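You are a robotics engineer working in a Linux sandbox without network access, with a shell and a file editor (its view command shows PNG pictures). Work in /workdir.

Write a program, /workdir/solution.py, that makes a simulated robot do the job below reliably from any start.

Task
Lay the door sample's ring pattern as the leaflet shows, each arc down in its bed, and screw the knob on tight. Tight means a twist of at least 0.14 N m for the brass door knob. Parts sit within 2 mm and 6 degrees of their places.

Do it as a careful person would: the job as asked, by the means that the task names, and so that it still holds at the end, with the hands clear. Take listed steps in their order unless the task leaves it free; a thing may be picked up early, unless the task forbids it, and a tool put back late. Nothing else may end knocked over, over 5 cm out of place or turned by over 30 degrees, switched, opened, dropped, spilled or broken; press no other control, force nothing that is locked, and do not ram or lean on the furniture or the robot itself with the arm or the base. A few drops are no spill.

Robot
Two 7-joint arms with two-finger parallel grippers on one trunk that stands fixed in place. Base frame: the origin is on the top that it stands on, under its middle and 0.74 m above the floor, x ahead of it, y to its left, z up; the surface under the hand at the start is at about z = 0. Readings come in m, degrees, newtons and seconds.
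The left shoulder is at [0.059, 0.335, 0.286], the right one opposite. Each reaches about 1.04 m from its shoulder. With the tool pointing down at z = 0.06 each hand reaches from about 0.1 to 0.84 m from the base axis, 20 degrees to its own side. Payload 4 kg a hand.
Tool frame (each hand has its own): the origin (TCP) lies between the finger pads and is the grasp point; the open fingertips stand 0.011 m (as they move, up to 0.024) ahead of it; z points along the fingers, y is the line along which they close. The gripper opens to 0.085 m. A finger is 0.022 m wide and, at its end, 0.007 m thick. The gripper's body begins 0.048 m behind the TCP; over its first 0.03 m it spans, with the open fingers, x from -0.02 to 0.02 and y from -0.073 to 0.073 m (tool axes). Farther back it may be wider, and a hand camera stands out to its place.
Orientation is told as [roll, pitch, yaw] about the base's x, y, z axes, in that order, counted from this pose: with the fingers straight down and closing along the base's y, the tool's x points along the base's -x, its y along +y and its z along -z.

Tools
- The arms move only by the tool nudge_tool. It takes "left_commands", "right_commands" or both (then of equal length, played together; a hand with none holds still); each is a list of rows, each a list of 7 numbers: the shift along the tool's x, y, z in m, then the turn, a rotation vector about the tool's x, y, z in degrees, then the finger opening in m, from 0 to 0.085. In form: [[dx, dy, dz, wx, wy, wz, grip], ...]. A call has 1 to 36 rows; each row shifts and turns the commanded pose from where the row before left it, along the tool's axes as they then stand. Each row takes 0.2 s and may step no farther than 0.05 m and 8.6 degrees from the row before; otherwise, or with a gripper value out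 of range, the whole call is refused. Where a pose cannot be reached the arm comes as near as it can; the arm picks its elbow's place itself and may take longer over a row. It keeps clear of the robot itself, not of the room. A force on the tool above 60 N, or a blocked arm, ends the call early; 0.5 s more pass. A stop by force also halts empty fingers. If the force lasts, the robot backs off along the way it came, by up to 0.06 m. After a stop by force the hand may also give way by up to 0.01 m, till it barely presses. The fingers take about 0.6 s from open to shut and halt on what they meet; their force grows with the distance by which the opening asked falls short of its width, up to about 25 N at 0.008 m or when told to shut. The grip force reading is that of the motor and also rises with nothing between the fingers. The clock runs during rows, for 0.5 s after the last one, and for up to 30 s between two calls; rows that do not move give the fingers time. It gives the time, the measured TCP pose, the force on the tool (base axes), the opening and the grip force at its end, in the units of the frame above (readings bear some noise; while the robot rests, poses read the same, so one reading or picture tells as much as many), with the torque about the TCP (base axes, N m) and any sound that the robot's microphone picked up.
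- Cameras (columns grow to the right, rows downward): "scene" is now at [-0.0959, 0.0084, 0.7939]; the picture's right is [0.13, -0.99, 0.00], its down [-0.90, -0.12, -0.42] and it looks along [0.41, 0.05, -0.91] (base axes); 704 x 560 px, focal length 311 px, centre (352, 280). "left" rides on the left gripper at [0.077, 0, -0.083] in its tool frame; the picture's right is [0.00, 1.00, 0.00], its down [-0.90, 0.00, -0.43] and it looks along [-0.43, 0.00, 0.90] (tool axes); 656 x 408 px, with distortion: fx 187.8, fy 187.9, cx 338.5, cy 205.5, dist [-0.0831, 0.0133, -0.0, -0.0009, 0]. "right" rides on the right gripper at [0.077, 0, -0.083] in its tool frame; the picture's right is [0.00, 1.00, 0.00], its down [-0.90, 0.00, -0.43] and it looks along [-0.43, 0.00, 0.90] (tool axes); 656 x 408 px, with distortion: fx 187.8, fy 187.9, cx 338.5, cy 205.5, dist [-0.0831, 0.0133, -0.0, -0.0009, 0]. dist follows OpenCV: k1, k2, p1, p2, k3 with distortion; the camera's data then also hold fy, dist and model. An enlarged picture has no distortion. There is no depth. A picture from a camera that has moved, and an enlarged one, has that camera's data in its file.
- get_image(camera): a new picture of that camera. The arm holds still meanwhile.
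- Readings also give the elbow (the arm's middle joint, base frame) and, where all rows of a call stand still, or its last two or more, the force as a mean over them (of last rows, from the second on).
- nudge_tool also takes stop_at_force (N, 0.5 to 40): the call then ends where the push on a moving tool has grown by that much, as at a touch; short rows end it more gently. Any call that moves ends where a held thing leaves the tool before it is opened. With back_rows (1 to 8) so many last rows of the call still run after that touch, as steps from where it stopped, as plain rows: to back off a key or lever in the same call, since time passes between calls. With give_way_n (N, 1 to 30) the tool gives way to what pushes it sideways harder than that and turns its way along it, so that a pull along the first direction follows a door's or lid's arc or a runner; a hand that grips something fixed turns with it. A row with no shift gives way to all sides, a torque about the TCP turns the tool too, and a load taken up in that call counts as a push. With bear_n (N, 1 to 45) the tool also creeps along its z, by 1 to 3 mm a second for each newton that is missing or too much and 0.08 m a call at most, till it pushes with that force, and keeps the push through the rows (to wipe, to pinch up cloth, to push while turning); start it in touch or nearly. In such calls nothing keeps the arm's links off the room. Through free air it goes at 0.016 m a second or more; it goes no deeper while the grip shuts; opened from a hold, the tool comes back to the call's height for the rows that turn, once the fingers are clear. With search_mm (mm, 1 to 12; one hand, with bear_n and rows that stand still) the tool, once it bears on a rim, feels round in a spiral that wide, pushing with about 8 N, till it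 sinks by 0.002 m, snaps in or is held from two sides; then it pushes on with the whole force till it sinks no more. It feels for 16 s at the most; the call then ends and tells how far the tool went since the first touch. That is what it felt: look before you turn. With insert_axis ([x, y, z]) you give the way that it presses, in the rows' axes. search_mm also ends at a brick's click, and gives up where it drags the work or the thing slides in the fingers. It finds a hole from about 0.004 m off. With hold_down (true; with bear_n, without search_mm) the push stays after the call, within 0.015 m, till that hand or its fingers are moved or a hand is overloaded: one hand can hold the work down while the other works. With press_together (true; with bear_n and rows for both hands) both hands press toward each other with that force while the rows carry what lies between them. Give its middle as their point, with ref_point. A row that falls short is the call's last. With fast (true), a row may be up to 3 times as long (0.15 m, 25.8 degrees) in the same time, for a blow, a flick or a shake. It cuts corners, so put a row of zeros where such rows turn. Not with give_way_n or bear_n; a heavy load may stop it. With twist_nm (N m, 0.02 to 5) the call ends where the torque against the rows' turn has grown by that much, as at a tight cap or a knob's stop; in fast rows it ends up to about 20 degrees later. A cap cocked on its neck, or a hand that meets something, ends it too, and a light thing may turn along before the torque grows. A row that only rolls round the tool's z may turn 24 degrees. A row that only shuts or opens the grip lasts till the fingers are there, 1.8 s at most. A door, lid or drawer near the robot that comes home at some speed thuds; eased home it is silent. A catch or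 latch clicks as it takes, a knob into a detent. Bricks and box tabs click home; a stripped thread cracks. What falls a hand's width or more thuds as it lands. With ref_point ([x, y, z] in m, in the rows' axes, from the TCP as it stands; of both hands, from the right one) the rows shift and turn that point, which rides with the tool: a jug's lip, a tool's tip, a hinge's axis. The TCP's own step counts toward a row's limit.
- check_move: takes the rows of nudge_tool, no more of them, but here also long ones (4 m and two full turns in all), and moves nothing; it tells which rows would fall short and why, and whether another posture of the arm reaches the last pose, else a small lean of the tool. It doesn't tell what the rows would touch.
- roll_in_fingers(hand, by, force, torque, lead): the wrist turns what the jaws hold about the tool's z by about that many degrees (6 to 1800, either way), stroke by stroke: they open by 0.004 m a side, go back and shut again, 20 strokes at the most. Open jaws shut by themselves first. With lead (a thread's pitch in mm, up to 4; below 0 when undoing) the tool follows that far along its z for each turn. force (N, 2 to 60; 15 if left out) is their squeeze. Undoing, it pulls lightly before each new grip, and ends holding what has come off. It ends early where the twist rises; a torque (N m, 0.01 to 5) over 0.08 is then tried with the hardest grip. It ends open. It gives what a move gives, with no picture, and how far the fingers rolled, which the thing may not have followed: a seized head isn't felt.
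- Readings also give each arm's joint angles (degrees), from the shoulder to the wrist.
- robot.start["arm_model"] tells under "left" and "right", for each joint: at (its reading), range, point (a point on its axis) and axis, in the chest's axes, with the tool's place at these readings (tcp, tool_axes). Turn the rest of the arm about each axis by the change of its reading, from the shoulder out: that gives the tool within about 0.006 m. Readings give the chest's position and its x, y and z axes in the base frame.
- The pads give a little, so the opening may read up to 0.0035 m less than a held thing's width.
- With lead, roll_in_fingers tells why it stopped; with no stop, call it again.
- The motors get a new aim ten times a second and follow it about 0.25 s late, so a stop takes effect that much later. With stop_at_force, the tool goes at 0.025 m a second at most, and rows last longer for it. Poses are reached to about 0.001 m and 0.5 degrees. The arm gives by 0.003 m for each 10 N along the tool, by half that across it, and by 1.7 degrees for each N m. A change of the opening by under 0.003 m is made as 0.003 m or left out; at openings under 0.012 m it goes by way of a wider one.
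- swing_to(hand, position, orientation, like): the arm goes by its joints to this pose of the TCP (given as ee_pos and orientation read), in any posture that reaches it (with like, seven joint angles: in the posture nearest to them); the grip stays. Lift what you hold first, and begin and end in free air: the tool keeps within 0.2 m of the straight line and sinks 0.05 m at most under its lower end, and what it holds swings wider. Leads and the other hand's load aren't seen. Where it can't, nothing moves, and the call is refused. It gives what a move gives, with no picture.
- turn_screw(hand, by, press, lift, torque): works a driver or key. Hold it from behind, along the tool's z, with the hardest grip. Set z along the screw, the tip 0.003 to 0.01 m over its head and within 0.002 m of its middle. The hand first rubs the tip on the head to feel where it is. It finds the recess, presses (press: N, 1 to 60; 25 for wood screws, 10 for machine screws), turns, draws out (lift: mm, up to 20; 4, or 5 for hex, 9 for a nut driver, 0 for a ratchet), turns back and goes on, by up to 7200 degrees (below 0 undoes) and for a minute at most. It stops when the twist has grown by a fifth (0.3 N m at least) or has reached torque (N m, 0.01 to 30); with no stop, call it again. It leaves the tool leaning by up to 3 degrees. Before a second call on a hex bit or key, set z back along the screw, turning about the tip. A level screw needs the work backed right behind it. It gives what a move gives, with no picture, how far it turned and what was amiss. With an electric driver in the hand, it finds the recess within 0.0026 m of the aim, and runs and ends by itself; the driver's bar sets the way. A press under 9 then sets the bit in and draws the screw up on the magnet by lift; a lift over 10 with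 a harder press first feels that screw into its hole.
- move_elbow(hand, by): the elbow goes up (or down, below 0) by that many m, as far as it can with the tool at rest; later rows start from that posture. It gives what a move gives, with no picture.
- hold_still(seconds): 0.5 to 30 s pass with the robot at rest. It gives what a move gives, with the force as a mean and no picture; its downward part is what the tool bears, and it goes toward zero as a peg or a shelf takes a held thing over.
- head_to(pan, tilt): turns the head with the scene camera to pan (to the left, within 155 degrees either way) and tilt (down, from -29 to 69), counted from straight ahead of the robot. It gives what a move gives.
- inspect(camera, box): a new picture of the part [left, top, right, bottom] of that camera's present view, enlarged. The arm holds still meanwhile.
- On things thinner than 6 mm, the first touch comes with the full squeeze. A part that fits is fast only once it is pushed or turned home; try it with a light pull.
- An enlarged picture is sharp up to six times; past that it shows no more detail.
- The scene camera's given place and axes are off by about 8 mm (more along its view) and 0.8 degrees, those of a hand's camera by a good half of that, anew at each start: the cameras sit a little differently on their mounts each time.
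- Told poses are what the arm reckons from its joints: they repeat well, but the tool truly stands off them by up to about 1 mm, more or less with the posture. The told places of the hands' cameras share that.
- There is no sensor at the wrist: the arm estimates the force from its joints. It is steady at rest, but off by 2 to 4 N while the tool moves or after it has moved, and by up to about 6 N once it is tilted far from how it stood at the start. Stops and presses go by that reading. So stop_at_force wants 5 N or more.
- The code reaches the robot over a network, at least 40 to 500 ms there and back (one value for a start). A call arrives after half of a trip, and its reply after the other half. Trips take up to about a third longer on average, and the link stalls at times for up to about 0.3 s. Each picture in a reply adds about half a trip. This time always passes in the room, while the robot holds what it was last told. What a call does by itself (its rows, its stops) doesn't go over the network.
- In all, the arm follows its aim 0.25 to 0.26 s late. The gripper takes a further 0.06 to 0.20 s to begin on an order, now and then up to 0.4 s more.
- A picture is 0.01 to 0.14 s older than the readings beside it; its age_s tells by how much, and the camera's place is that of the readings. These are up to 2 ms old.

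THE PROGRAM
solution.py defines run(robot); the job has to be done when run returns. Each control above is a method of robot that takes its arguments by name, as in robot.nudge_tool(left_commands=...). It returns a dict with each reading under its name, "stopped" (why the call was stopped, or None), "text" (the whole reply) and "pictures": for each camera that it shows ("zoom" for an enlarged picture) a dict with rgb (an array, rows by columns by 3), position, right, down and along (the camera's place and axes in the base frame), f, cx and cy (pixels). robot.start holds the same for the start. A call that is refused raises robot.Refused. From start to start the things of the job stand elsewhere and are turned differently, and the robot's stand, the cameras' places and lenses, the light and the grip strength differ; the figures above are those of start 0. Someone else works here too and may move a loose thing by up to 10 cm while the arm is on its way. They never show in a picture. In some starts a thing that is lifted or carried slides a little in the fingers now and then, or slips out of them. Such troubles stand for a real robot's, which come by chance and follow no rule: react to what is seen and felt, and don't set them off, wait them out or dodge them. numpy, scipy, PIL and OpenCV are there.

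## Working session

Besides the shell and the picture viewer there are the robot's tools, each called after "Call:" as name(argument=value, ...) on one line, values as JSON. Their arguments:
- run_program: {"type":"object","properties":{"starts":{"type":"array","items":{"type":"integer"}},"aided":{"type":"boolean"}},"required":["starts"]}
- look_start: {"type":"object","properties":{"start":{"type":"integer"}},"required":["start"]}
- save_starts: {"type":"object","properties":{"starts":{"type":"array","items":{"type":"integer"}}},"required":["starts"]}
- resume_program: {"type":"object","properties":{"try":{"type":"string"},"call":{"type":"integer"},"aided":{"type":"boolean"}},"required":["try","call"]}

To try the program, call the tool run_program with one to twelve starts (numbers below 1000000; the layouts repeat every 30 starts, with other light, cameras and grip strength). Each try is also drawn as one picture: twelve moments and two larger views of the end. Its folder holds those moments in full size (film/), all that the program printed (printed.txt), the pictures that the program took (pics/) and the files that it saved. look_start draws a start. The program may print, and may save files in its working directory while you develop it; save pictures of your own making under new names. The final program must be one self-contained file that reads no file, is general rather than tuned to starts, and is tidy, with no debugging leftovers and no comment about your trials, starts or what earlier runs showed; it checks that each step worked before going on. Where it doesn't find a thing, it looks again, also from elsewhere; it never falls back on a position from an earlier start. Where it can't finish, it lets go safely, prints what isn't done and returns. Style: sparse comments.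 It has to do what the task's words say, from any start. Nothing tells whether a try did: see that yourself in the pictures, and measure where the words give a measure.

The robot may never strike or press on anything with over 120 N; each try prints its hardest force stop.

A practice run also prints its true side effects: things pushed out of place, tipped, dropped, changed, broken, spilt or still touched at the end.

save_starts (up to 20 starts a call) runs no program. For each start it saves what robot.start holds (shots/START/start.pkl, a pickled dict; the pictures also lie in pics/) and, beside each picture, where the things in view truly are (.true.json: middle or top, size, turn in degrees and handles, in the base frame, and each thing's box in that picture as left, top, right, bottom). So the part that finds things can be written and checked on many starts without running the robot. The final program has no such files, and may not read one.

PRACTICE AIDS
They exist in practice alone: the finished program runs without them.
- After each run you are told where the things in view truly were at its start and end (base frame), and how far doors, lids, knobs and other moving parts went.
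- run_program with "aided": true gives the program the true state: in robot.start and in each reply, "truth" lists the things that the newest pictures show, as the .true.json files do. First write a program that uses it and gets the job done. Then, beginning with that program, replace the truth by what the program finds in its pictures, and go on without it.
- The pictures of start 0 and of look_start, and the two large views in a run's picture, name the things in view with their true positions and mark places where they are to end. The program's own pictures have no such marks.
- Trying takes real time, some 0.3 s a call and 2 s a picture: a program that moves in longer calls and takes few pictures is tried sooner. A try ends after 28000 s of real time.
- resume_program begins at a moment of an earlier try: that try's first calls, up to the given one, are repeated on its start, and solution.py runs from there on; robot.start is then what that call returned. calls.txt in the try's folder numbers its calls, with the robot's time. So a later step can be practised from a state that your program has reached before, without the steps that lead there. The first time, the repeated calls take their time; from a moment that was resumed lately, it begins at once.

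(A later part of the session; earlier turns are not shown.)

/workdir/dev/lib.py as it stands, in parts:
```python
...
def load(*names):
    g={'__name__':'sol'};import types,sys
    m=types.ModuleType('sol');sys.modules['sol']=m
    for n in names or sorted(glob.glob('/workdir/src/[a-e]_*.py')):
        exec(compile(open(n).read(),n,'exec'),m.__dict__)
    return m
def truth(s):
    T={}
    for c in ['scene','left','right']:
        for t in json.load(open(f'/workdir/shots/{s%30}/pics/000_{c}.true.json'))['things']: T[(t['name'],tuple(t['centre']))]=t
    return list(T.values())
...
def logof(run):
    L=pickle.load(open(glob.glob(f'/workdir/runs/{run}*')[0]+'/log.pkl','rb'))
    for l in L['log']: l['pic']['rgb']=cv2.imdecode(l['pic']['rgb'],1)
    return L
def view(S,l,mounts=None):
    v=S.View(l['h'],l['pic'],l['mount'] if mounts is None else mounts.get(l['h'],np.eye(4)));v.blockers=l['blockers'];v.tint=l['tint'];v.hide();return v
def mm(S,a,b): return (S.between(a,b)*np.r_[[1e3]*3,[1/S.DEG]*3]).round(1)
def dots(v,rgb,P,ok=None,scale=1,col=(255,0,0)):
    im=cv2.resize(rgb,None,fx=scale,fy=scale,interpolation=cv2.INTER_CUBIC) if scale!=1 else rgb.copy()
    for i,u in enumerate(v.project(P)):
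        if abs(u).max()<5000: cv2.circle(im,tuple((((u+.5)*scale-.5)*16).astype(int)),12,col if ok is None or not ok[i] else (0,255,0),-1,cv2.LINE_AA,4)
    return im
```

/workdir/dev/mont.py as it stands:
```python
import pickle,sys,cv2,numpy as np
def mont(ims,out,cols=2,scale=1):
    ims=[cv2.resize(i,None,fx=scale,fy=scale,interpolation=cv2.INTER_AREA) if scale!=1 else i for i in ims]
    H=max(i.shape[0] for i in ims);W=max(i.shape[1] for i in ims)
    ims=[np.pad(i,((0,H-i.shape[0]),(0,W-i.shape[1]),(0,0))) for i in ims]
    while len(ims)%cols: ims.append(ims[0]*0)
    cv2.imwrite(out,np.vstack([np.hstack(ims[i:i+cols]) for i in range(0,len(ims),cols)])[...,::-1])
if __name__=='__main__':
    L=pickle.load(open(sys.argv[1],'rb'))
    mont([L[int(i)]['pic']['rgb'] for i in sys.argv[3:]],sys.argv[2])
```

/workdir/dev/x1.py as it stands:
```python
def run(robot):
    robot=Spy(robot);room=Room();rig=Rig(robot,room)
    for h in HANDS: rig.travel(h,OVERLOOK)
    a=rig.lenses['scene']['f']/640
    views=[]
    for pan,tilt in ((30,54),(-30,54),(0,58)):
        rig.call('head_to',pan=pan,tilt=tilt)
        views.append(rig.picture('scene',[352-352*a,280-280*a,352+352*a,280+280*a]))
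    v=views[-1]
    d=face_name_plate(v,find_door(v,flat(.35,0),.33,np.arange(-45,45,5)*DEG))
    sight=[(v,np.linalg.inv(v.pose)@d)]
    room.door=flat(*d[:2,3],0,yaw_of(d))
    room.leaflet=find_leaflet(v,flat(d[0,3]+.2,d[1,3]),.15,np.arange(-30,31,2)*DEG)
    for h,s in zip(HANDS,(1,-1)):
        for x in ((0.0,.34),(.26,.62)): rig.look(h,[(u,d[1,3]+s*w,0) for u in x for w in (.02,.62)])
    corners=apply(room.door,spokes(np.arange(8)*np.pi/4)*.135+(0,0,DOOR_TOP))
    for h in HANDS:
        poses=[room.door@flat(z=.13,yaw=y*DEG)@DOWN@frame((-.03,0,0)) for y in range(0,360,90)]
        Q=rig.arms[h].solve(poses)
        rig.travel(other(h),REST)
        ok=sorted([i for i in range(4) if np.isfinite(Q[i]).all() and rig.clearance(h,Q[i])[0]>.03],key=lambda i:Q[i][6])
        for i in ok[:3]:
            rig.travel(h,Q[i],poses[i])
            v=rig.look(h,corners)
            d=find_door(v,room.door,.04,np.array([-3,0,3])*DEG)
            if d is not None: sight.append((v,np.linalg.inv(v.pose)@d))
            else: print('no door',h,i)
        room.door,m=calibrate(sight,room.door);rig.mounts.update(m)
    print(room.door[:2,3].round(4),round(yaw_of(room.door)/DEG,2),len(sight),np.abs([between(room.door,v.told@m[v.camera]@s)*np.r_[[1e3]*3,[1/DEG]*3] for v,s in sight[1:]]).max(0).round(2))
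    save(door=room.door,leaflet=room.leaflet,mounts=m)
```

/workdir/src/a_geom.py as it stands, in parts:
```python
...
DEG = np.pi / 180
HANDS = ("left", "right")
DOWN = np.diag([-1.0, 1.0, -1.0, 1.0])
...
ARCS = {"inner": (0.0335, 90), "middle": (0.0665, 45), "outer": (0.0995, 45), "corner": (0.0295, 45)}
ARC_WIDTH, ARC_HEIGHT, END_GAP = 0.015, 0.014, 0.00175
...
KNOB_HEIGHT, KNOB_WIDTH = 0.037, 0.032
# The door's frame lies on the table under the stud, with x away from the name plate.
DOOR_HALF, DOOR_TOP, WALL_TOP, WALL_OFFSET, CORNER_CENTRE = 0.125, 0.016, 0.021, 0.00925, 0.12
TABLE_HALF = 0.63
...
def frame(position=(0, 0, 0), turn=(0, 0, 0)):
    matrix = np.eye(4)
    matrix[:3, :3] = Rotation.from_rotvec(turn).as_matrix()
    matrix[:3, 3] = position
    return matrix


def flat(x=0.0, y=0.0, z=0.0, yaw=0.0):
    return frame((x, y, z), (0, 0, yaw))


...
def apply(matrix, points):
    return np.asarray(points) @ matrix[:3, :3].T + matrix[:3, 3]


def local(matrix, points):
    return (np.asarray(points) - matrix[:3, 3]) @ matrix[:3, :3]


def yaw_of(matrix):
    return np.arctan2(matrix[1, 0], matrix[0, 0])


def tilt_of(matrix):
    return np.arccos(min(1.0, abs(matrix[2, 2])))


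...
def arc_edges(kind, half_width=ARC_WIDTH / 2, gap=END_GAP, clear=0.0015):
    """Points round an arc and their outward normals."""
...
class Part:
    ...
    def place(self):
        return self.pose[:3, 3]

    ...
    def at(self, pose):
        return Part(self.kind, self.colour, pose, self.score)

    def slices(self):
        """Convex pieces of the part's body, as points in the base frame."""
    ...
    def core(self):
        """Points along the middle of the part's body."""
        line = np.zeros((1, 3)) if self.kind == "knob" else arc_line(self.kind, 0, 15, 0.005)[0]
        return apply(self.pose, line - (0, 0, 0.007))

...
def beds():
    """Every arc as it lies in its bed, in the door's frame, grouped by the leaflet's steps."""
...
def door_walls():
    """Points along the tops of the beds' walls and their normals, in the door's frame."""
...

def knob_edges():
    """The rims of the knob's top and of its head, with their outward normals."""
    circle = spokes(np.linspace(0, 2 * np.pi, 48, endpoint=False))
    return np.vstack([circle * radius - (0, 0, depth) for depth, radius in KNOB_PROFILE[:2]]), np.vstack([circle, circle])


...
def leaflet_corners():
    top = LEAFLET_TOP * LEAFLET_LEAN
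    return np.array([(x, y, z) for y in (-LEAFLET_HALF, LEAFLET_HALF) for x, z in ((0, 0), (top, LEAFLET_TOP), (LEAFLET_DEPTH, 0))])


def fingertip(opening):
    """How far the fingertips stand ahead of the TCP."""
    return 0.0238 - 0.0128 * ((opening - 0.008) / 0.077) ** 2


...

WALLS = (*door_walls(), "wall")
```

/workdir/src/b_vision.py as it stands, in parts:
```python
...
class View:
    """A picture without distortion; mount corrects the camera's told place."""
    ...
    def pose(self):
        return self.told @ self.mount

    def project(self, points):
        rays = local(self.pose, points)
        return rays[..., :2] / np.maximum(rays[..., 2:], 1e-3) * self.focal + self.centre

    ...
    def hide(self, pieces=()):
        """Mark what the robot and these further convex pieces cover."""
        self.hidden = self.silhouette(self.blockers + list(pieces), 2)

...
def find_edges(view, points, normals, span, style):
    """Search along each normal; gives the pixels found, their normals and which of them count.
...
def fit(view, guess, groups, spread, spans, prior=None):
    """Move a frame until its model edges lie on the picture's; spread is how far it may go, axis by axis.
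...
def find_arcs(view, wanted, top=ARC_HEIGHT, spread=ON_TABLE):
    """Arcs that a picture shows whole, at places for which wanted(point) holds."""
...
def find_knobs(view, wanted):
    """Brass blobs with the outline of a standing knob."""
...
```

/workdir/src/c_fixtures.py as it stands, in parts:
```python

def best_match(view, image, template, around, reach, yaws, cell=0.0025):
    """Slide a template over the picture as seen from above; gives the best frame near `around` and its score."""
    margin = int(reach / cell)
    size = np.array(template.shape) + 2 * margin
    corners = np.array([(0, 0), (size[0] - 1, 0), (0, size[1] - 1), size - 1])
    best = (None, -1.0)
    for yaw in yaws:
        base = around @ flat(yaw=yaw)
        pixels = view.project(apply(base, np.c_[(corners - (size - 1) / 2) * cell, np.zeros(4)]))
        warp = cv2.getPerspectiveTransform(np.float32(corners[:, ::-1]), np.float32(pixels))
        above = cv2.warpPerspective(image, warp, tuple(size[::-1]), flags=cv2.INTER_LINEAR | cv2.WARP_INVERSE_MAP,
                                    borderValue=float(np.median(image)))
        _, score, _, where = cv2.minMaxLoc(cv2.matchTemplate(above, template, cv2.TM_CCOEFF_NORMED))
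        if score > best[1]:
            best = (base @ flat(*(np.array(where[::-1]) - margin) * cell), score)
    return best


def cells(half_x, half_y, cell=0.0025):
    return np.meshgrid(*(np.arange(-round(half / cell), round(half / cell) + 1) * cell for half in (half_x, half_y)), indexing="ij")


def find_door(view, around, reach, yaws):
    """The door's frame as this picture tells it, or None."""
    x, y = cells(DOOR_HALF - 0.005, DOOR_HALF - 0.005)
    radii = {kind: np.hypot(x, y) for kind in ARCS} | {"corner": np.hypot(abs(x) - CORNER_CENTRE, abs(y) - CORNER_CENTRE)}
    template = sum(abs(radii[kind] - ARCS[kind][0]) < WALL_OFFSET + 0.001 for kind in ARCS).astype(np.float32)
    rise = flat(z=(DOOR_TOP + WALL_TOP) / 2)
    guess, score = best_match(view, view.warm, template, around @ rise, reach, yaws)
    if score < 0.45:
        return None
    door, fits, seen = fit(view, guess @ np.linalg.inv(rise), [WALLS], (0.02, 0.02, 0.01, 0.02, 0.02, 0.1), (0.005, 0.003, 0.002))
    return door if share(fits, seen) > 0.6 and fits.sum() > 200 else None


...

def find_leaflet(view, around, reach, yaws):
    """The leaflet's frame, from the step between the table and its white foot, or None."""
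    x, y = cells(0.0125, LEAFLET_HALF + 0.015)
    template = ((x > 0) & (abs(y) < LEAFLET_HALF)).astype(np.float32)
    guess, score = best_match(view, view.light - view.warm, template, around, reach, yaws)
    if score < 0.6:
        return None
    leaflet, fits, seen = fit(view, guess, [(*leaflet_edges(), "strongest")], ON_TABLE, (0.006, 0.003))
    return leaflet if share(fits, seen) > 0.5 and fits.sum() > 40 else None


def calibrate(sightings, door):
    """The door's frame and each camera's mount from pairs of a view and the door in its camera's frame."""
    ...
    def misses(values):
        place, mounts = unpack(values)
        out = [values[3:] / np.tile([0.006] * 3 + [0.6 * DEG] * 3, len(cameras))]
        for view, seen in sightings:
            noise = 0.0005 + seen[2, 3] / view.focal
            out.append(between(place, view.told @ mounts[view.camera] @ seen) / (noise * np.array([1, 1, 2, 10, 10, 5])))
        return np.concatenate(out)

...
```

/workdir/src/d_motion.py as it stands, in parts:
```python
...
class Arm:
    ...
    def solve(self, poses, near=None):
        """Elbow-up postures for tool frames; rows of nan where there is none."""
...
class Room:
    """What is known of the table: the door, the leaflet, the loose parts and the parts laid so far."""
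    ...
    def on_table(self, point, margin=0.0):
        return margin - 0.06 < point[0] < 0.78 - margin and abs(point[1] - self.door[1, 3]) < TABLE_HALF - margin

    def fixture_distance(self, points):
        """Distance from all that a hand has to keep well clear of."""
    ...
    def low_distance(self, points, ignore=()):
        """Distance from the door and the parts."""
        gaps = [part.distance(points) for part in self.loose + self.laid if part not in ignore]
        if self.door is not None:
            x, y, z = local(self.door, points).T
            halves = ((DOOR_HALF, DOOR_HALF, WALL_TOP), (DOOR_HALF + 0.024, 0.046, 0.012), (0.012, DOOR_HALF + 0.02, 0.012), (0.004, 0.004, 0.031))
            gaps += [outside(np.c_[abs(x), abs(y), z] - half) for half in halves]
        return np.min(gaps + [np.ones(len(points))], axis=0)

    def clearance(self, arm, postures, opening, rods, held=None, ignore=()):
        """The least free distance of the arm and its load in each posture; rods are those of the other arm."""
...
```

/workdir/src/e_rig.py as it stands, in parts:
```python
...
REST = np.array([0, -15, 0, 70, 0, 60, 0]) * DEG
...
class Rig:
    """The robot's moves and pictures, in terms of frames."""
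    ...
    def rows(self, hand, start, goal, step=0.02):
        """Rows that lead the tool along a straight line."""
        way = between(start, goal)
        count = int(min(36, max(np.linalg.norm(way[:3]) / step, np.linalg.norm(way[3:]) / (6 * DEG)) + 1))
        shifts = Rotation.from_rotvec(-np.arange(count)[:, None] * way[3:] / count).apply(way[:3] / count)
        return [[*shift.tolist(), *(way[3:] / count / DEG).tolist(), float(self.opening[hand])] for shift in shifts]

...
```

View /workdir/v/a.png

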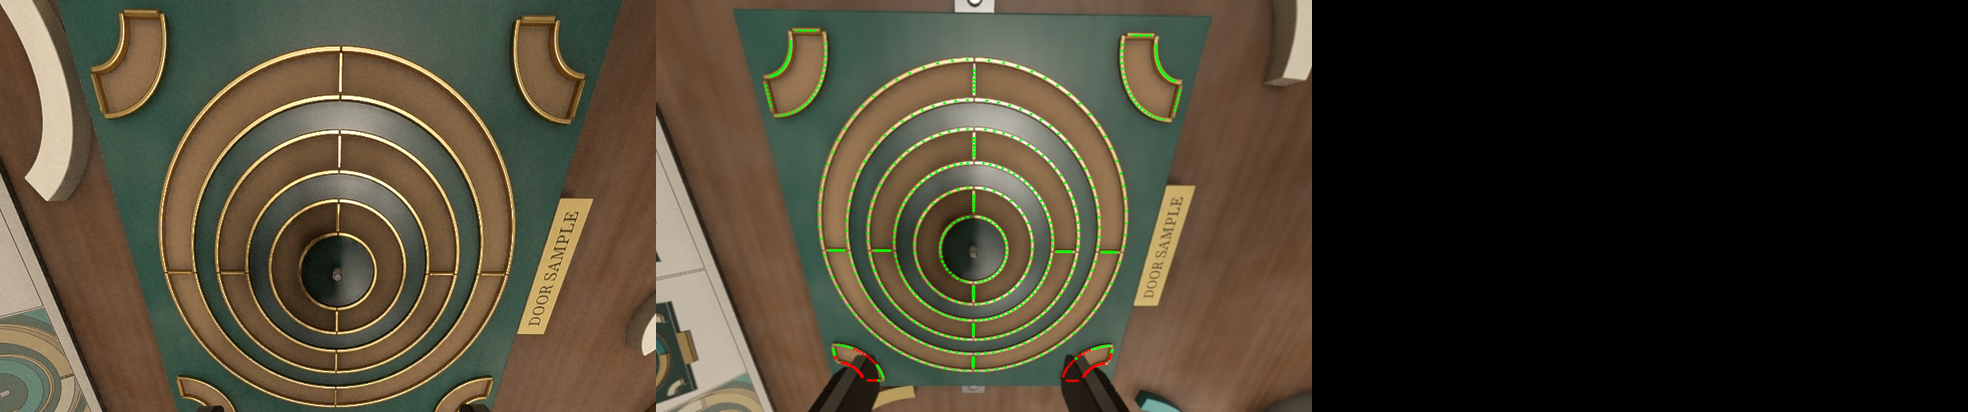

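```bash
cd /workdir; python3 - <<'E'
p='src/c_fixtures.py';s=open(p).read()
s=s.replace('''def best_match(view, image, template, around, reach, yaws, cell=0.0025):
    """Slide a template over the picture as seen from above; gives the best frame near `around` and its score."""''','''def best_match(view, image, template, bases, reach, cell=0.0025):
    """Slide a template over the picture in the plane of each base frame; gives the best frame and its score."""''')
s=s.replace('''    for yaw in yaws:
        base = around @ flat(yaw=yaw)
''','''    for base in bases:
''')
s=s.replace('def find_door(view, around, reach, yaws):','def find_door(view, bases, reach):')
s=s.replace('template, around @ rise, reach, yaws)','template, [base @ rise for base in bases], reach)')
s=s.replace('def find_leaflet(view, around, reach, yaws):','def find_leaflet(view, around):')
s=s.replace('template, around, reach, yaws)','template, [around @ flat(yaw=yaw * DEG) for yaw in range(-30, 31, 2)], 0.15)')
s=s.replace("np.tile([0.006] * 3 + [0.6 * DEG] * 3","np.tile([0.005, 0.005, 0.012] + [0.6 * DEG] * 3")
s=s.replace("if score < 0.45:","if score < 0.4:")
open(p,'w').write(s)
p='dev/x1.py';s=open(p).read()
s=s.replace("find_door(v,flat(.35,0),.33,np.arange(-45,45,5)*DEG)","find_door(v,[flat(.35,0,z,y*DEG) for y in range(-45,45,5) for z in (-.02,0,.02)],.33)")
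s=s.replace("find_leaflet(v,flat(d[0,3]+.2,d[1,3]),.15,np.arange(-30,31,2)*DEG)","find_leaflet(v,flat(d[0,3]+.2,d[1,3]))")
s=s.replace("find_door(v,room.door,.04,np.array([-3,0,3])*DEG)","find_door(v,[room.door@flat(z=z) for z in np.linspace(-.03,.03,16)],.05)")
open(p,'w').write(s)
E
cd dev; cat > t5.py <<'E'
from lib import *
S=load();D=S.DEG
for run in ('011_start60','011_start66','011_start74','011_start77'):
    L=logof(run);sight=[];out=[]
    for i,l in enumerate(L['log']):
        v=view(S,l)
        if i==2: d=S.find_door(v,[S.flat(.35,0,z,y*D) for y in range(-45,45,5) for z in (-.02,0,.02)],.33)
        elif i>6: d=S.find_door(v,[l['door']@S.flat(z=z) for z in np.linspace(-.03,.03,16)],.05)
        else: continue
        if d is None: print('none',i);continue
        sight.append((v,np.linalg.inv(v.pose)@d))
    door,m=S.calibrate(sight,L['door'])
    print(run,door[:2,3].round(4),round(S.yaw_of(door)/D,2),[mm(S,np.eye(4),m[c]).tolist() for c in m]);print('  ',np.abs([mm(S,door,v.told@m[v.camera]@s) for v,s in sight[1:]]).max(0))
    L.update(door=door,mounts=m)
    for l in L['log']: l['pic']['rgb']=cv2.imencode('.png',l['pic']['rgb'])[1]
    pickle.dump(L,open(glob.glob(f'/workdir/runs/{run}')[0]+'/log2.pkl','wb'))
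E
python3 t5.py; sed -i "s#    L=pickle.load(open(glob.glob(f'/workdir/runs/{run}\*')\[0\]+'/log.pkl','rb'))#    L=pickle.load(open(sorted(glob.glob(glob.glob(f'/workdir/runs/{run}*')[0]+'/log*.pkl'))[-1],'rb'))#" lib.py
cat > t6.py <<'E'
from lib import *
import sys
S=load();D=S.DEG;rows=[];false=[]
def centre(p): return p.place[:2] if p.kind=='knob' else S.apply(p.pose,[(S.arc_edges(p.kind,clear=0)[0][:,0].min()+.0075)/2,0,0])[:2]
for run in sys.argv[1:]:
    L=logof(run);s=int(run.split('start')[1]);room=S.Room();room.door=L['door']
    T=list({(t['name'],tuple(np.round(t['centre'],2))):t for l in L['log'][:7] for t in (l['truth']['things'] if isinstance(l['truth'],dict) else l['truth'])}.values())
    V=[view(S,l,L['mounts']) for l in L['log'][:7]]
    room.leaflet=S.find_leaflet(V[2],S.flat(room.door[0,3]+.2,room.door[1,3]));t=[t for t in T if 'leaf' in t['name']][0]
    print(run,'leaf',(S.apply(room.leaflet,[.0965,0,0])-t['centre'])[:2].round(3),round(S.yaw_of(room.leaflet)/D-t['yaw']-90,1),end=' ')
    seen=np.zeros(len(T),int);t0=time.time()
    for v in V:
        v.hide([S.apply(room.leaflet,S.leaflet_corners())])
        w=lambda p:room.on_table(p) and abs(S.local(room.door,p))[:2].max()>S.DOOR_HALF
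        for p in S.find_arcs(v,w)+S.find_knobs(v,w):
            c=centre(p);d=[np.linalg.norm(c-t['centre'][:2]) for t in T];i=int(np.argmin(d))
            if d[i]<.012 and p.kind in T[i]['name']: seen[i]+=1;rows.append((T[i]['name'],d[i],p.score,getattr(p,'tone',None),np.min(p.sides),v.camera))
            else: false.append((s,v.camera,p.kind,c.round(2).tolist(),round(p.score,2),np.round(p.sides,1).tolist(),np.round(getattr(p,'tone',0) or 0,2).tolist()))
    print(round(time.time()-t0,1),seen)
for n in ('teal','gold','cream','brass'):
    r=[x for x in rows if x[0].startswith(n)]
    print(n,len(r),'d',np.percentile([x[1] for x in r],[50,100]).round(4),'score',np.percentile([x[2] for x in r],[0,10,50]).round(2),np.percentile([x[4] for x in r],[0,10,50]).round(2), '' if n=='brass' else np.percentile([x[3] for x in r],[0,50,100],axis=0).T.round(2).tolist())
print(len(false))
for f in sorted(false,key=lambda f:-f[4])[:14]: print(f)
E
python3 t6.py 011_start60 011_start66 011_start74 011_start77
```

```text
011_start60 [3.599e-01 1.000e-04] 0.4 [[1.9, 5.2, -5.9, -0.1, -0.1, -0.1], [-3.3, -7.6, 12.1, 0.0, 0.3, 0.0], [-1.3, 2.2, 5.8, -0.4, -0.2, 0.2]]
   [0.5 0.5 0.4 0.2 0.3 0. ]
011_start66 [ 0.3101 -0.0498] -0.02 [[2.5, -4.4, 8.4, 0.2, -0.0, 0.0], [-3.0, 3.1, -5.5, 0.3, 0.1, -0.5], [1.2, -0.7, 5.8, 0.4, 0.6, 0.3]]
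   [0.3 0.3 0.3 0.3 0.3 0.1]
011_start74 [ 0.3609 -0.1999] 0.15 [[-1.4, 4.1, 5.2, 0.0, 0.2, 0.3], [-1.8, -0.8, 1.6, -0.1, 0.2, -0.3], [-3.2, -2.7, 9.5, 0.7, -0.8, 0.1]]
   [0.3 0.2 0.2 0.2 0.3 0.1]
011_start77 [ 0.3598 -0.2004] 0.11 [[0.2, 3.7, 2.5, 0.1, -0.2, 0.4], [1.9, -0.9, -15.2, -0.0, 0.4, 0.0], [3.9, 0.1, 7.4, 0.0, 0.7, -0.1]]
   [1.1 0.2 0.2 0.1 0.2 0. ]Traceback (most recent call last):
  File "/workdir/dev/t6.py", line 9, in <module>
    room.leaflet=S.find_leaflet(V[2],S.flat(room.door[0,3]+.2,room.door[1,3]));t=[t for t in T if 'leaf' in t['name']][0]
                                                                                 ~~~~~~~~~~~~~~~~~~~~~~~~~~~~~~~~~~~~~^^^
IndexError: list index out of range
```

```bash
cd /workdir/dev; python3 - <<'E'
from lib import *
L=logof('011_start60')
for l in L['log'][:8]: print(l['h'],round(l['pic']['f']),str(l['truth'])[:200])
E
sed -i 's/^    T=list(.*$/    T=truth(s)/' t6.py; python3 t6.py 011_start60 011_start66 011_start74 011_start77
```

```text
scene 640 [{'name': 'cream inner arc', 'centre': [0.208, -0.43, 0.007], 'size': [0.082, 0.039, 0.014], 'yaw': -31.0, 'tilt': 0, 'foot_top_z': [0.0, 0.014]}, {'name': 'teal inner arc', 'centre': [0.325, -0.379, 
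scene 640 [{'name': 'cream inner arc', 'centre': [0.208, -0.43, 0.007], 'size': [0.082, 0.039, 0.014], 'yaw': -31.0, 'tilt': 0, 'foot_top_z': [0.0, 0.014]}, {'name': 'teal inner arc', 'centre': [0.325, -0.379, 
scene 640 [{'name': 'cream inner arc', 'centre': [0.208, -0.43, 0.007], 'size': [0.082, 0.039, 0.014], 'yaw': -31.0, 'tilt': 0, 'foot_top_z': [0.0, 0.014]}, {'name': 'teal inner arc', 'centre': [0.325, -0.379, 
left 583 [{'name': 'cream inner arc', 'centre': [0.208, -0.43, 0.007], 'size': [0.082, 0.039, 0.014], 'yaw': -31.0, 'tilt': 0, 'foot_top_z': [0.0, 0.014]}, {'name': 'teal inner arc', 'centre': [0.325, -0.379, 
left 452 [{'name': 'cream inner arc', 'centre': [0.208, -0.43, 0.007], 'size': [0.082, 0.039, 0.014], 'yaw': -31.0, 'tilt': 0, 'foot_top_z': [0.0, 0.014]}, {'name': 'teal inner arc', 'centre': [0.325, -0.379, 
right 583 [{'name': 'cream inner arc', 'centre': [0.208, -0.43, 0.007], 'size': [0.082, 0.039, 0.014], 'yaw': -31.0, 'tilt': 0, 'foot_top_z': [0.0, 0.014]}, {'name': 'teal inner arc', 'centre': [0.325, -0.379, 
right 452 [{'name': 'cream inner arc', 'centre': [0.208, -0.43, 0.007], 'size': [0.082, 0.039, 0.014], 'yaw': -31.0, 'tilt': 0, 'foot_top_z': [0.0, 0.014]}, {'name': 'teal inner arc', 'centre': [0.325, -0.379, 
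left 281 [{'name': 'cream inner arc', 'centre': [0.208, -0.43, 0.007], 'size': [0.082, 0.039, 0.014], 'yaw': -31.0, 'tilt': 0, 'foot_top_z': [0.0, 0.014]}, {'name': 'teal inner arc', 'centre': [0.325, -0.379, 
011_start60 leaf [0.001 0.003] 1.0 1.3 [1 4 3 3 3 4 3 2 2 3 3 3 3 1 3 0]
011_start66 leaf [0.    0.002] 0.8 1.5 [3 3 2 3 3 3 2 3 3 3 4 3 3 4 3 0]
011_start74 leaf [ 0.002 -0.008] 0.2 1.3 [1 2 3 2 3 2 1 4 4 4 3 2 4 4 1 0]
011_start77 leaf [0.002 0.   ] 0.3 1.2 [3 1 3 3 2 4 4 2 3 4 3 3 4 2 0]
teal 30 d [0.0022 0.0046] score [0.79 0.88 1.  ] [0.45 0.68 1.  ] [[-0.68, -0.57, -0.09], [0.22, 0.72, 0.83], [4.33, 4.66, 5.18], [0.05, 0.08, 0.22]]
gold 47 d [0.0016 0.0045] score [0.94 0.99 1.  ] [0.42 0.86 1.  ] [[0.25, 0.59, 0.7], [0.22, 0.28, 0.34], [4.84, 5.24, 5.59], [0.01, 0.03, 0.13]]
cream 81 d [0.0015 0.0055] score [0.91 0.99 1.  ] [0.7  0.92 1.  ] [[0.11, 0.2, 0.24], [0.04, 0.06, 0.13], [5.2, 5.41, 5.54], [0.0, 0.01, 0.02]]
brass 9 d [0.0012 0.0063] score [0.84 0.88 0.95] [0.7  0.8  0.85] 
17
(77, 'right', 'inner', [0.13, -0.48], np.float64(1.0), [1.0, 1.0, 1.0, 1.0], [-0.55, 0.65, 4.67, 0.07])
(74, 'scene', 'corner', [0.75, 0.27], np.float64(0.75), [0.9, 0.4, 0.8, 0.5], [0.71, 0.05, 4.41, 0.05])
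(74, 'scene', 'corner', [0.76, -0.54], np.float64(0.74), [1.0, 0.5, 0.6, 0.8], [0.69, 0.04, 4.19, 0.08])
(66, 'scene', 'corner', [0.62, 0.58], np.float64(0.71), [0.7, 0.8, 0.8, 0.4], [0.29, 0.14, 4.42, 0.02])
(66, 'scene', 'corner', [0.59, -0.52], np.float64(0.71), [0.8, 0.6, 0.7, 0.7], [0.64, 0.07, 4.4, 0.03])
(74, 'scene', 'corner', [0.71, 0.23], np.float64(0.71), [0.9, 0.5, 0.7, 0.4], [0.67, 0.03, 4.51, 0.03])
(77, 'scene', 'corner', [0.76, -0.55], np.float64(0.71), [0.7, 0.6, 0.8, 0.8], [0.68, 0.02, 4.32, 0.06])
(60, 'scene', 'corner', [0.74, -0.38], np.float64(0.7), [0.8, 0.7, 0.8, 0.4], [0.67, 0.01, 4.35, 0.03])
(66, 'scene', 'corner', [0.64, 0.28], np.float64(0.7), [0.7, 0.5, 0.7, 0.8], [0.7, 0.09, 4.49, 0.04])
(74, 'scene', 'corner', [0.69, 0.14], np.float64(0.7), [0.7, 0.4, 0.7, 0.9], [0.69, 0.04, 4.52, 0.03])
(77, 'scene', 'corner', [0.6, -0.45], np.float64(0.7), [0.8, 0.9, 0.5, 0.8], [0.35, 0.07, 4.77, 0.03])
(66, 'scene', 'knob', [0.31, -0.48], np.float64(0.47), 0.5, 0)
(66, 'left', 'knob', [0.17, -0.02], np.float64(0.36), 0.6, 0)
(60, 'left', 'knob', [0.22, 0.02], np.float64(0.3), 0.5, 0)
```

```bash
cd /workdir; python3 - <<'E'
p='src/a_geom.py';s=open(p).read()
s=s.replace('''def knob_edges():''','''def door_rim():
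    """Points along the door's upper edge and their normals."""
    side = np.c_[np.full(60, DOOR_HALF), np.linspace(-0.97, 0.97, 60) * DOOR_HALF, np.full(60, DOOR_TOP)]
    turns = [flat(yaw=quarter * np.pi / 2) for quarter in range(4)]
    return np.vstack([apply(turn, side) for turn in turns]), np.repeat([turn[:3, 0] for turn in turns], 60, axis=0)


def knob_edges():''')
s=s.replace('WALLS = (*door_walls(), "wall")','WALLS, RIM = (*door_walls(), "wall"), (*door_rim(), "first")')
open(p,'w').write(s)
E
cd dev; cat > t7.py <<'E'
from lib import *
S=load();D=S.DEG;A=[];B=[];tones=[]
for run in ('011_start60','011_start66','011_start74','011_start77'):
    L=logof(run)
    for l in L['log'][7:]:
        v=view(S,l,L['mounts'])
        d,f,s=S.fit(v,L['door'],[S.WALLS],(.003,.003,.003,.01,.01,.01),(.003,.002))
        P=S.apply(d,S.RIM[0]);N=S.RIM[1]@d[:3,:3].T
        u,a,g,seen=S.find_edges(v,P,N,.003,'first')
        h=v.project(P);J=np.c_[((v.project(P+N*1e-3)-h)*a).sum(1),((v.project(P+(0,0,1e-3))-h)*a).sum(1)]
        A.append(J[g]);B.append(((u-h)*a).sum(1)[g])
A=np.vstack(A);B=np.concatenate(B);w=np.ones(len(B))
for i in range(10):
    x=np.linalg.lstsq(A*w[:,None],B*w,rcond=None)[0];r=B-A@x;w=1/(1+(r/.5)**2)
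print(x,np.median(abs(r)),len(r))
E
python3 t7.py
```

```text
[-4.35849076  5.6853428 ] 1.4893296762765642 903
```

```bash
cd /workdir/dev; sed -i "s/P=S.apply(d,S.RIM\[0\]);/P=S.apply(d,S.RIM[0]+S.RIM[1]*.005);/; s/\.003,'first'/.004,'strongest'/" t7.py; python3 t7.py; sed -i "s/.004,'strongest'/.002,'first'/" t7.py;  python3 t7.py
```

```text
[-0.03848575  0.44863943] 0.2696130878871641 3762
[0.02727292 0.25426537] 0.3130775606040347 3808
```

```bash
cd /workdir; sed -i 's/= 0.125, 0.016, 0.021, 0.00925, 0.12/= 0.13, 0.016, 0.021, 0.00925, 0.12/' src/a_geom.py
sed -i 's/(DOOR_HALF + 0.024, 0.046, 0.012), (0.012, DOOR_HALF + 0.02, 0.012)/(DOOR_HALF + 0.026, 0.046, 0.012), (0.012, DOOR_HALF + 0.024, 0.012)/' src/d_motion.py
sed -i "s/\[a-e\]_/[a-g]_/" dev/lib.py
cat > src/f_plan.py <<'E'


PAD_HALF, BED_GRIP, TABLE_GRIP = 0.011, 0.0075, 0.0105
CARRY, LOOK_BACK, NEAR_BACK = 0.05, 0.10, 0.035


@dataclass(eq=False)
class Way:
    """How to take a part; hold is the tool's frame in the part's. With rest, it goes there instead of its place."""
    hand: str
    hold: np.ndarray
    opening: float
    cost: float
    rest: np.ndarray = None


def raised(pose, height):
    return flat(z=height) @ pose


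def backed(pose, distance):
    return pose @ flat(z=-distance)


def grip_width(kind):
    """The opening at which flat pads hold the part."""
    if kind == "knob":
        return KNOB_WIDTH
    inner = ARCS[kind][0] - ARC_WIDTH / 2
    return ARC_WIDTH + inner - np.sqrt(inner ** 2 - PAD_HALF ** 2)


def holds(kind, pitches, depth):
    """Tool frames in a part's frame, with their costs; the tool leans by each pitch about its closing line."""
    width = grip_width(kind)
    for pitch in np.radians(pitches):
        lean, tip = DOWN @ frame(turn=(0, pitch, 0)), fingertip(width)
        if kind == "knob":
            for yaw in range(0, 360, 15):
                yield flat(z=-0.008, yaw=yaw * DEG) @ lean @ flat(z=0.01 - tip), abs(pitch) / (15 * DEG)
            continue
        radius, half = ARCS[kind]
        anchor = -PAD_HALF * np.clip(pitch / (45 * DEG), -1, 1)
        sunk = (PAD_HALF - abs(anchor)) * abs(np.sin(pitch)) - depth
        for along, flip in itertools.product(np.linspace(-1, 1, 7) * (half * DEG * radius - 0.015), (90, -90)):
            spot = flat(-radius, yaw=along / radius) @ flat(radius - (width - ARC_WIDTH) / 2, 0, sunk, flip * DEG)
            yield spot @ lean @ frame((-anchor, 0, -tip)), abs(along) / 0.02 + abs(pitch) / (15 * DEG)


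class Planner:
    def __init__(self, rig):
        self.rig, self.room, self.failed = rig, rig.room, []

    def effort(self, hand, tools, opening, ignore, seat=False):
        """What it costs to work with the tool at these frames (inf if it can't), and the postures."""
        arm, tools = self.rig.arms[hand], np.reshape(tools, (-1, 4, 4))
        stages = np.stack([tools, raised(tools, CARRY), backed(tools, NEAR_BACK), backed(tools, 0.07 if seat else LOOK_BACK)], 1)
        postures = arm.solve(stages).reshape(-1, 4, 7)
        costs = np.full(len(tools), np.inf)
        valid = np.nan_to_num(np.ptp(postures, axis=1), nan=np.inf).max(1) < 40 * DEG
        if not valid.any():
            return costs, postures[:, 0]
        gaps = self.rig.clearance(hand, postures[valid].reshape(-1, 7), opening, ignore=ignore, other_posture=REST).reshape(-1, 4)
        elbow, wrist = postures[valid, 0, 3] / DEG, abs(postures[valid, 0, 5]) / DEG
        costs[valid] = (np.maximum(0, 0.006 - gaps[:, 0]) * (0 if seat else 500) + np.maximum(0, 0.015 - gaps[:, 1:].min(1)) * 100
                        + np.maximum(0, 40 - elbow) / 20 + np.maximum(0, 20 - wrist) / 10
                        + np.where((gaps[:, 0] > 0.0005) & (gaps[:, 1:].min(1) > 0.003), 0, np.inf))
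        for failed_hand, failed in self.failed:
            costs += 2.0 * (failed_hand == hand) * (abs(tools - failed).max((1, 2)) < 0.05)
        return costs, postures[:, 0]

    def takes(self, hand, part, pitches, depth):
        """The ways in which a hand can take the part, and its postures at them."""
        frames, costs = map(np.array, zip(*holds(part.kind, pitches, depth)))
        level = abs((part.pose @ frames)[:, 2, 1]) < 0.3
        frames, costs, ways = frames[level], costs[level], []
        for room, extra in ((0.012, 0.0), (0.006, 1.0)) if len(frames) else ():
            opening = grip_width(part.kind) + room
            efforts, postures = self.effort(hand, part.pose @ frames, opening, [part])
            ways += [(Way(hand, hold, opening, cost + extra), posture)
                     for hold, cost, posture in zip(frames, costs + efforts, postures) if np.isfinite(cost)]
        return sorted(ways, key=lambda entry: entry[0].cost)

    def seats(self, hand, goal, frames):
        """What it costs to bring a part to its place with each hold, and the postures there."""
        return self.effort(hand, goal.pose @ np.array(frames), grip_width(goal.kind) + 0.005, [], seat=True)

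    def direct(self, part, goal):
        """The best way to take the part straight to its place, or None."""
        ways = []
        for hand in HANDS if part.kind != "knob" or part.pose[2, 2] > 0.9 else ():
            options = self.takes(hand, part, [0], BED_GRIP)
            if not options:
                continue
            for (way, start), cost, end in zip(options, *self.seats(hand, goal, [way.hold for way, _ in options])):
                way.cost += cost + 0.3 * abs(end[6] - start[6]) / np.pi + 0.5 * (abs(self.rig.posture(hand) - REST).max() < 0.1)
                ways += [way] if np.isfinite(way.cost) else []
        return min(ways, key=lambda way: way.cost, default=None)

    def free_poses(self, part):
        """Frames at which the part could lie on the table, clear of everything."""
        poses = np.array([flat(x, y + self.room.door[1, 3], part.height, yaw * DEG) for x in np.arange(0.13, 0.62, 0.035)
                          for y in np.arange(-0.525, 0.53, 0.035) for yaw in range(0, 360, 45)])
        points = (local(part.pose, part.core())[::2] @ poses[:, :3, :3].transpose(0, 2, 1) + poses[:, None, :3, 3]).reshape(-1, 3)
        gaps = np.minimum(self.room.low_distance(points, [part]), self.room.fixture_distance(points) - 0.03).reshape(len(poses), -1).min(1)
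        return poses[gaps > 0.032], gaps[gaps > 0.032]

    def relay(self, part, goal):
        """A way to lay the part on a free spot from which a hand can take it to its place, or None."""
        plain = [hold for hold, cost in holds(part.kind, [0], BED_GRIP) if cost < 0.01]
        plain = plain[::max(1, len(plain) // 2)]
        poses, gaps = self.free_poses(part)
        costs = np.full(len(poses), np.inf)
        for hand in HANDS:
            reach = np.linalg.norm(poses[:, :2, 3] - self.rig.arms[hand].shoulder[:2], axis=1)
            costs = np.minimum(costs, np.where(abs(reach - 0.47) < 0.18, self.seats(hand, goal, plain)[0].min() + 5 * abs(reach - 0.47), np.inf))
        costs += 3 * np.linalg.norm(poses[:, :3, 3] - part.place, axis=1) + 50 * np.maximum(0, 0.055 - gaps)
        order = np.argsort(costs)[:np.isfinite(costs).sum()]
        pitches = (0, 15, -15, 25, -25, 35, -35, 45, -45, 55, -55)
        options = sorted((way for hand in HANDS for way, _ in self.takes(hand, part, pitches, TABLE_GRIP)), key=lambda way: way.cost)
        for way in options[:12]:
            for batch in np.array_split(order, 1 + len(order) // 150):
                total = costs[batch] + self.effort(way.hand, poses[batch] @ way.hold, way.opening, [part])[0]
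                for index in batch[np.argsort(total)[:min(3, np.isfinite(total).sum())]]:
                    if self.direct(part.at(poses[index]), goal):
                        way.rest = poses[index]
                        return way
        return None
E
cd dev; cat > t8.py <<'E'
from lib import *
import sys,types
S=load();D=S.DEG
# convex side of the truth's yaw
L=logof('011_start60');l=L['log'][6];v=view(S,l,L['mounts']);T=truth(0);out=[]
for p in S.find_arcs(v,lambda p:abs(p[1])>.14 and p[0]<.55):
    t=min(T,key=lambda t:np.linalg.norm(p.place[:2]-t['centre'][:2]));out.append((p.kind,round((S.yaw_of(p.pose)/D-t['yaw'])%360)))
print(out)
E
python3 t8.py
```

```text
[('middle', 90), ('middle', 90), ('inner', 90)]
```

```bash
cd /workdir/dev; cat >> lib.py <<'E'
def part_of(S,t):
    if 'knob' in t['name']: return S.Part('knob','brass',S.flat(*t['centre'][:2],S.KNOB_HEIGHT))
    c,k,_=t['name'].split();off=(S.arc_edges(k,clear=0)[0][:,0].min()+.0075)/2
    return S.Part(k,c,S.flat(*t['centre'][:2],t['centre'][2]+.007,(t['yaw']+90)*S.DEG)@S.flat(-off))
E
cat > t8.py <<'E'
from lib import *
import sys,types
S=load();D=S.DEG
for s in map(int,sys.argv[1:]):
    st=pickle.load(open(f'../shots/{s}/start.pkl','rb'));T=truth(s);room=S.Room()
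    rig=S.Rig(types.SimpleNamespace(start=st),room);P=S.Planner(rig)
    t=[t for t in T if 'leaf' in t['name']][0];room.leaflet=S.flat(*t['centre'][:2],0,(t['yaw']+90)*D)@S.flat(-.0965)
    v=S.View('scene',st['pictures']['scene'],np.eye(4));x,y=S.cells(.125,.125)
    m=S.best_match;got=[]
    S.best_match=lambda *a:(got.append(m(*a)),got[-1])[1]
    S.find_door(v,[S.flat(t['centre'][0]-.3,t['centre'][1])],.08);S.best_match=m;d=got[0][0]
    room.door=S.flat(round((d[0,3]-.01)/.05)*.05+.01,round(d[1,3]/.05)*.05)
    room.loose=[part_of(S,t) for t in T if 'leaf' not in t['name']];out=[];t0=time.time()
    for goal in sum(S.beds(),[])+[S.Part('knob','brass',S.flat(z=S.DOOR_TOP+S.KNOB_HEIGHT))]:
        goal=goal.at(room.door@goal.pose);c=[p for p in room.loose if p.name==goal.name]
        if not c: out.append('-');continue
        W=[(P.direct(p,goal),p) for p in c];W=[w for w in W if w[0]]
        if W: w,p=min(W,key=lambda w:w[0].cost);out.append('%s%.0f'%(w.hand[0],w.cost))
        else:
            p=c[0];w=P.relay(p,goal)
            out.append('[%s t%.0f c%.0f]'%(w.hand[0],S.tilt_of(w.hold)/D,w.cost) if w else 'FAIL%s%s'%(p.kind,p.place[:2].round(2)))
        room.loose.remove(p);room.laid.append(goal)
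    print(s,room.door[:2,3].round(2),round(time.time()-t0),' '.join(out))
E
(python3 t8.py 0 1 2 3 4 5 6 7 8 9 > /tmp/a.txt 2>&1 &); python3 t8.py 10 11 12 13 14 15 16 17 18 19 > /tmp/b.txt 2>&1; sleep 10; cat /tmp/a.txt /tmp/b.txt
```

```text
0 [0.36 0.  ] 10 r1 [r t15 c2] r0 [l t0 c2] r0 [r t35 c7] l0 r0 r0 [l t25 c4] l0 l0 [r t25 c3] [l t25 c3] l0
1 [0.36 0.1 ] 8 r0 l0 r0 r0 r1 l0 l1 l0 [r t15 c3] l1 r0 l0 l0 [l t0 c1] [l t15 c1]
2 [ 0.36 -0.2 ] 8 r0 [r t25 c3] r1 r0 r2 r0 l0 r0 l0 [l t25 c7] r0 r0 l0 l0 r0
3 [0.36 0.  ] 6 l1 l2 l1 r0 l1 r1 l0 r0 l0 [l t35 c3] l0 r0 l1 l1 l0
4 [0.36 0.1 ] 7 r0 l0 l0 l0 [l t15 c2] l1 l0 r0 r2 l1 l0 l0 l1 [r t15 c2] l0
5 [0.36 0.1 ] 8 [l t15 c3] r0 l0 l0 l0 [l t25 c4] l0 l0 [l t35 c3] l2 l0 l0 l0 FAILcorner[0.28 0.25] r1
6 [ 0.31 -0.05] 12 r0 [r t25 c3] r0 r0 [r t35 c5] r0 l0 r0 l0 [l t25 c3] r0 r0 l1 [r t15 c2] [l t15 c1]
7 [0.36 0.1 ] 8 l0 [r t35 c4] l0 r0 r0 r0 r0 l0 l0 l1 l1 l1 [r t15 c2] [l t15 c2] l0
8 [0.36 0.  ] 6 l1 r1 r0 l0 FAILmiddle[0.52 0.02] l1 l0 r0 r1 l0 l0 l0 l0 [l t25 c3] l2
9 [ 0.31 -0.15] 5 r1 [r t15 c2] r0 r0 [r t15 c2] l2 l0 l0 r5 r2 r0 r0 l0 r0 -
10 [ 0.36 -0.2 ] 7 r0 [l t15 c2] r0 r0 - r3 r0 r0 l0 l0 r0 r0 [l t0 c1] r1 r2
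11 [0.36 0.  ] 7 r0 r3 l0 l1 l1 [r t25 c3] l0 l0 l1 r3 l0 r0 l1 [l t35 c3] [l t15 c3]
12 [0.36 0.  ] 7 [l t25 c4] r1 l0 r0 l2 r1 l1 l0 r1 r0 l0 r0 l1 [l t15 c2] r0
13 [0.36 0.  ] 7 r0 [r t35 c4] r1 l0 [r t25 c3] r1 r0 l0 l0 r0 l0 r3 [l t25 c3] [l t35 c4] l0
14 [ 0.36 -0.2 ] 13 r0 r3 r1 r0 [l t25 c5] r0 r0 r0 [l t25 c3] l0 r0 r0 [r t0 c1] [l t35 c6] [r t35 c2]
15 [0.36 0.1 ] 7 r0 [r t15 c3] l0 r0 r0 [r t25 c3] l0 l0 r2 l4 l0 l1 [l t25 c3] [l t15 c2] r0
16 [0.36 0.  ] 10 l0 [l t15 c2] r0 r0 FAILmiddle[0.51 0.03] [r t25 c3] l0 r0 FAILouter[0.07 0.12] r1 l0 l0 l1 [l t25 c3] l0
17 [0.41 0.  ] 6 - r0 r0 r0 r1 [r t25 c3] r0 l0 r1 FAILouter[ 0.48 -0.03] r0 r0 l0 r1 r0
18 [ 0.36 -0.1 ] 7 r1 [r t15 c2] r0 r0 r1 [l t15 c3] r0 r0 r3 l1 r0 l0 l0 l0 r0
19 [0.36 0.1 ] 7 r0 l0 r0 r0 r1 l1 l0 l0 r1 l1 l0 l0 FAILcorner[0.21 0.2 ] [l t35 c4] l0
```

```bash
cd /workdir/dev; cat >> lib.py <<'E'
import types
def world(S,s,door):
    D=S.DEG;st=pickle.load(open(f'/workdir/shots/{s}/start.pkl','rb'));T=truth(s);room=S.Room()
    rig=S.Rig(types.SimpleNamespace(start=st),room);P=S.Planner(rig)
    t=[t for t in T if 'leaf' in t['name']][0];room.leaflet=S.flat(*t['centre'][:2],0,(t['yaw']+90)*D)@S.flat(-.0965)
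    room.door=S.flat(*door);room.loose=[part_of(S,t) for t in T if 'leaf' not in t['name']]
    return room,rig,P
def plot(S,room,centre,half=.15,px=420):
    im=np.full((px,px,3),255,np.uint8);f=lambda P:np.int32((px/2-(np.asarray(P)[:,1::-1]-centre[::-1])/half*px/2))
    cv2.fillConvexPoly(im,f(S.apply(room.door,[(a*.13,b*.13,0) for a,b in((1,1),(1,-1),(-1,-1),(-1,1))])),(90,160,90))
    cv2.fillConvexPoly(im,f(S.apply(room.door,[(a,b*.046,0) for a,b in((-.13,1),(-.13,-1),(-.156,-1),(-.156,1))])),(200,160,90))
    cv2.fillConvexPoly(im,f(S.apply(room.door,[(a*.012,b*.154,0) for a,b in((1,1),(1,-1),(-1,-1),(-1,1))])),(120,120,120))
    cv2.fillConvexPoly(im,cv2.convexHull(f(S.apply(room.leaflet,S.leaflet_corners()))),(200,200,200))
    for p in room.loose:
        for q in p.slices(): cv2.fillConvexPoly(im,cv2.convexHull(f(q)),(0,0,200))
    for c in((0,0),(.06,.33),(.06,-.33)): cv2.circle(im,tuple(f([c])[0].tolist()),int(.047/half*px/2),(0,0,0),-1)
    cv2.rectangle(im,(0,0),(px-1,px-1),(0,0,0));return im
E
cat > t9.py <<'E'
from lib import *
S=load();ims=[]
for s,door,c in ((5,(.36,.1),(.28,.25)),(8,(.36,0),(.52,.02)),(16,(.36,0),(.51,.03)),(16,(.36,0),(.07,.12)),(19,(.36,.1),(.21,.2))):
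    room,rig,P=world(S,s,door);p=min(room.loose,key=lambda p:np.linalg.norm(p.place[:2]-c));ims.append(plot(S,room,np.array(c),px=340))
    print(s,p.name,room.low_distance(p.points(),[p]).min().round(4),[len(P.takes(h,p,[0,15,-15,30,-30,45,-45],.0105)) for h in S.HANDS],[len(P.takes(h,p,[0],.0075)) for h in S.HANDS])
mont(ims,'../v/a.png',cols=5)
E
python3 t9.py
```

```text
5 cream corner arc 0.0047 [0, 0] [0, 0]
8 gold middle arc -0.012 [0, 0] [0, 0]
16 gold middle arc -0.012 [0, 0] [0, 0]
16 teal outer arc 0.0645 [0, 0] [0, 0]
19 cream corner arc 0.0056 [0, 0] [0, 0]
```

View /workdir/v/a.png

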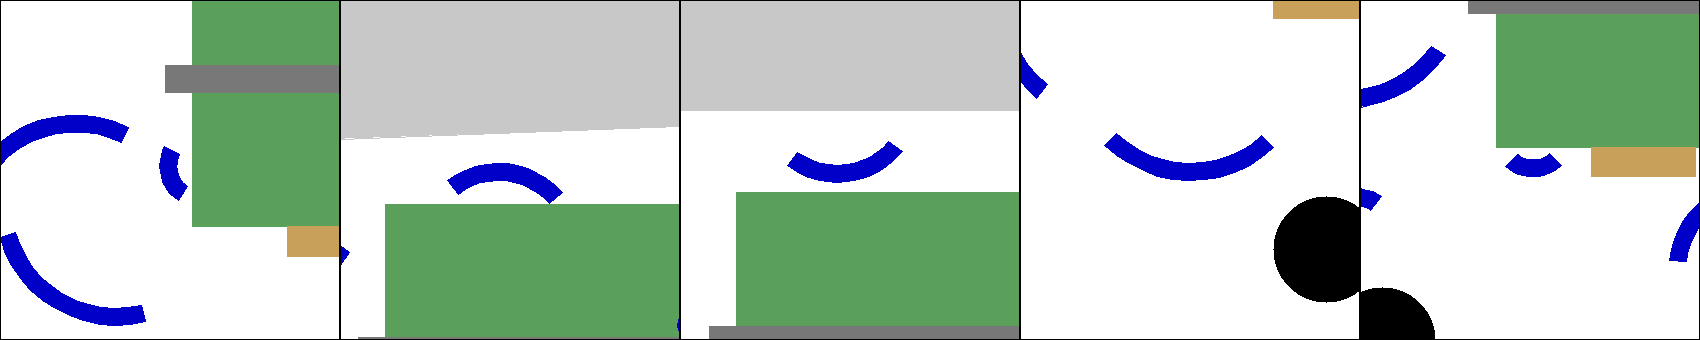

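```bash
cd /workdir/dev; cat > t4.py <<'E'
from lib import *
S=load();ims=[]
L=pickle.load(open('../runs/010_start32/log.pkl','rb'))
L2=pickle.load(open('../runs/006_start0/log.pkl','rb'))
for l,m,crop in ((L['log'][4],L['mounts']['left'],(250,412,240,440)),(L['log'][5],L['mounts']['right'],(250,412,200,400)),(L2[13],np.eye(4),None)):
    v=S.View(l['h'],l['pic'],m);sc=2 if crop else 1;im=np.uint8(255*(l['pic']['rgb']/255)**.6)
    im=dots(v,im,np.linspace((0,0,.1),(0,0,.8),15),scale=sc);v2=v
    for u in v.project(np.linspace((-.07,0,.1),(-.07,0,.8),15)): cv2.circle(im,tuple(np.int32((u+.5)*sc)),2,(0,255,0),-1)
    ims.append(im[crop[0]*2:crop[1]*2,crop[2]*2:crop[3]*2] if crop else im)
mont(ims,'../v/a.png',cols=3)
E
python3 t4.py
```

```text
(no output)
```

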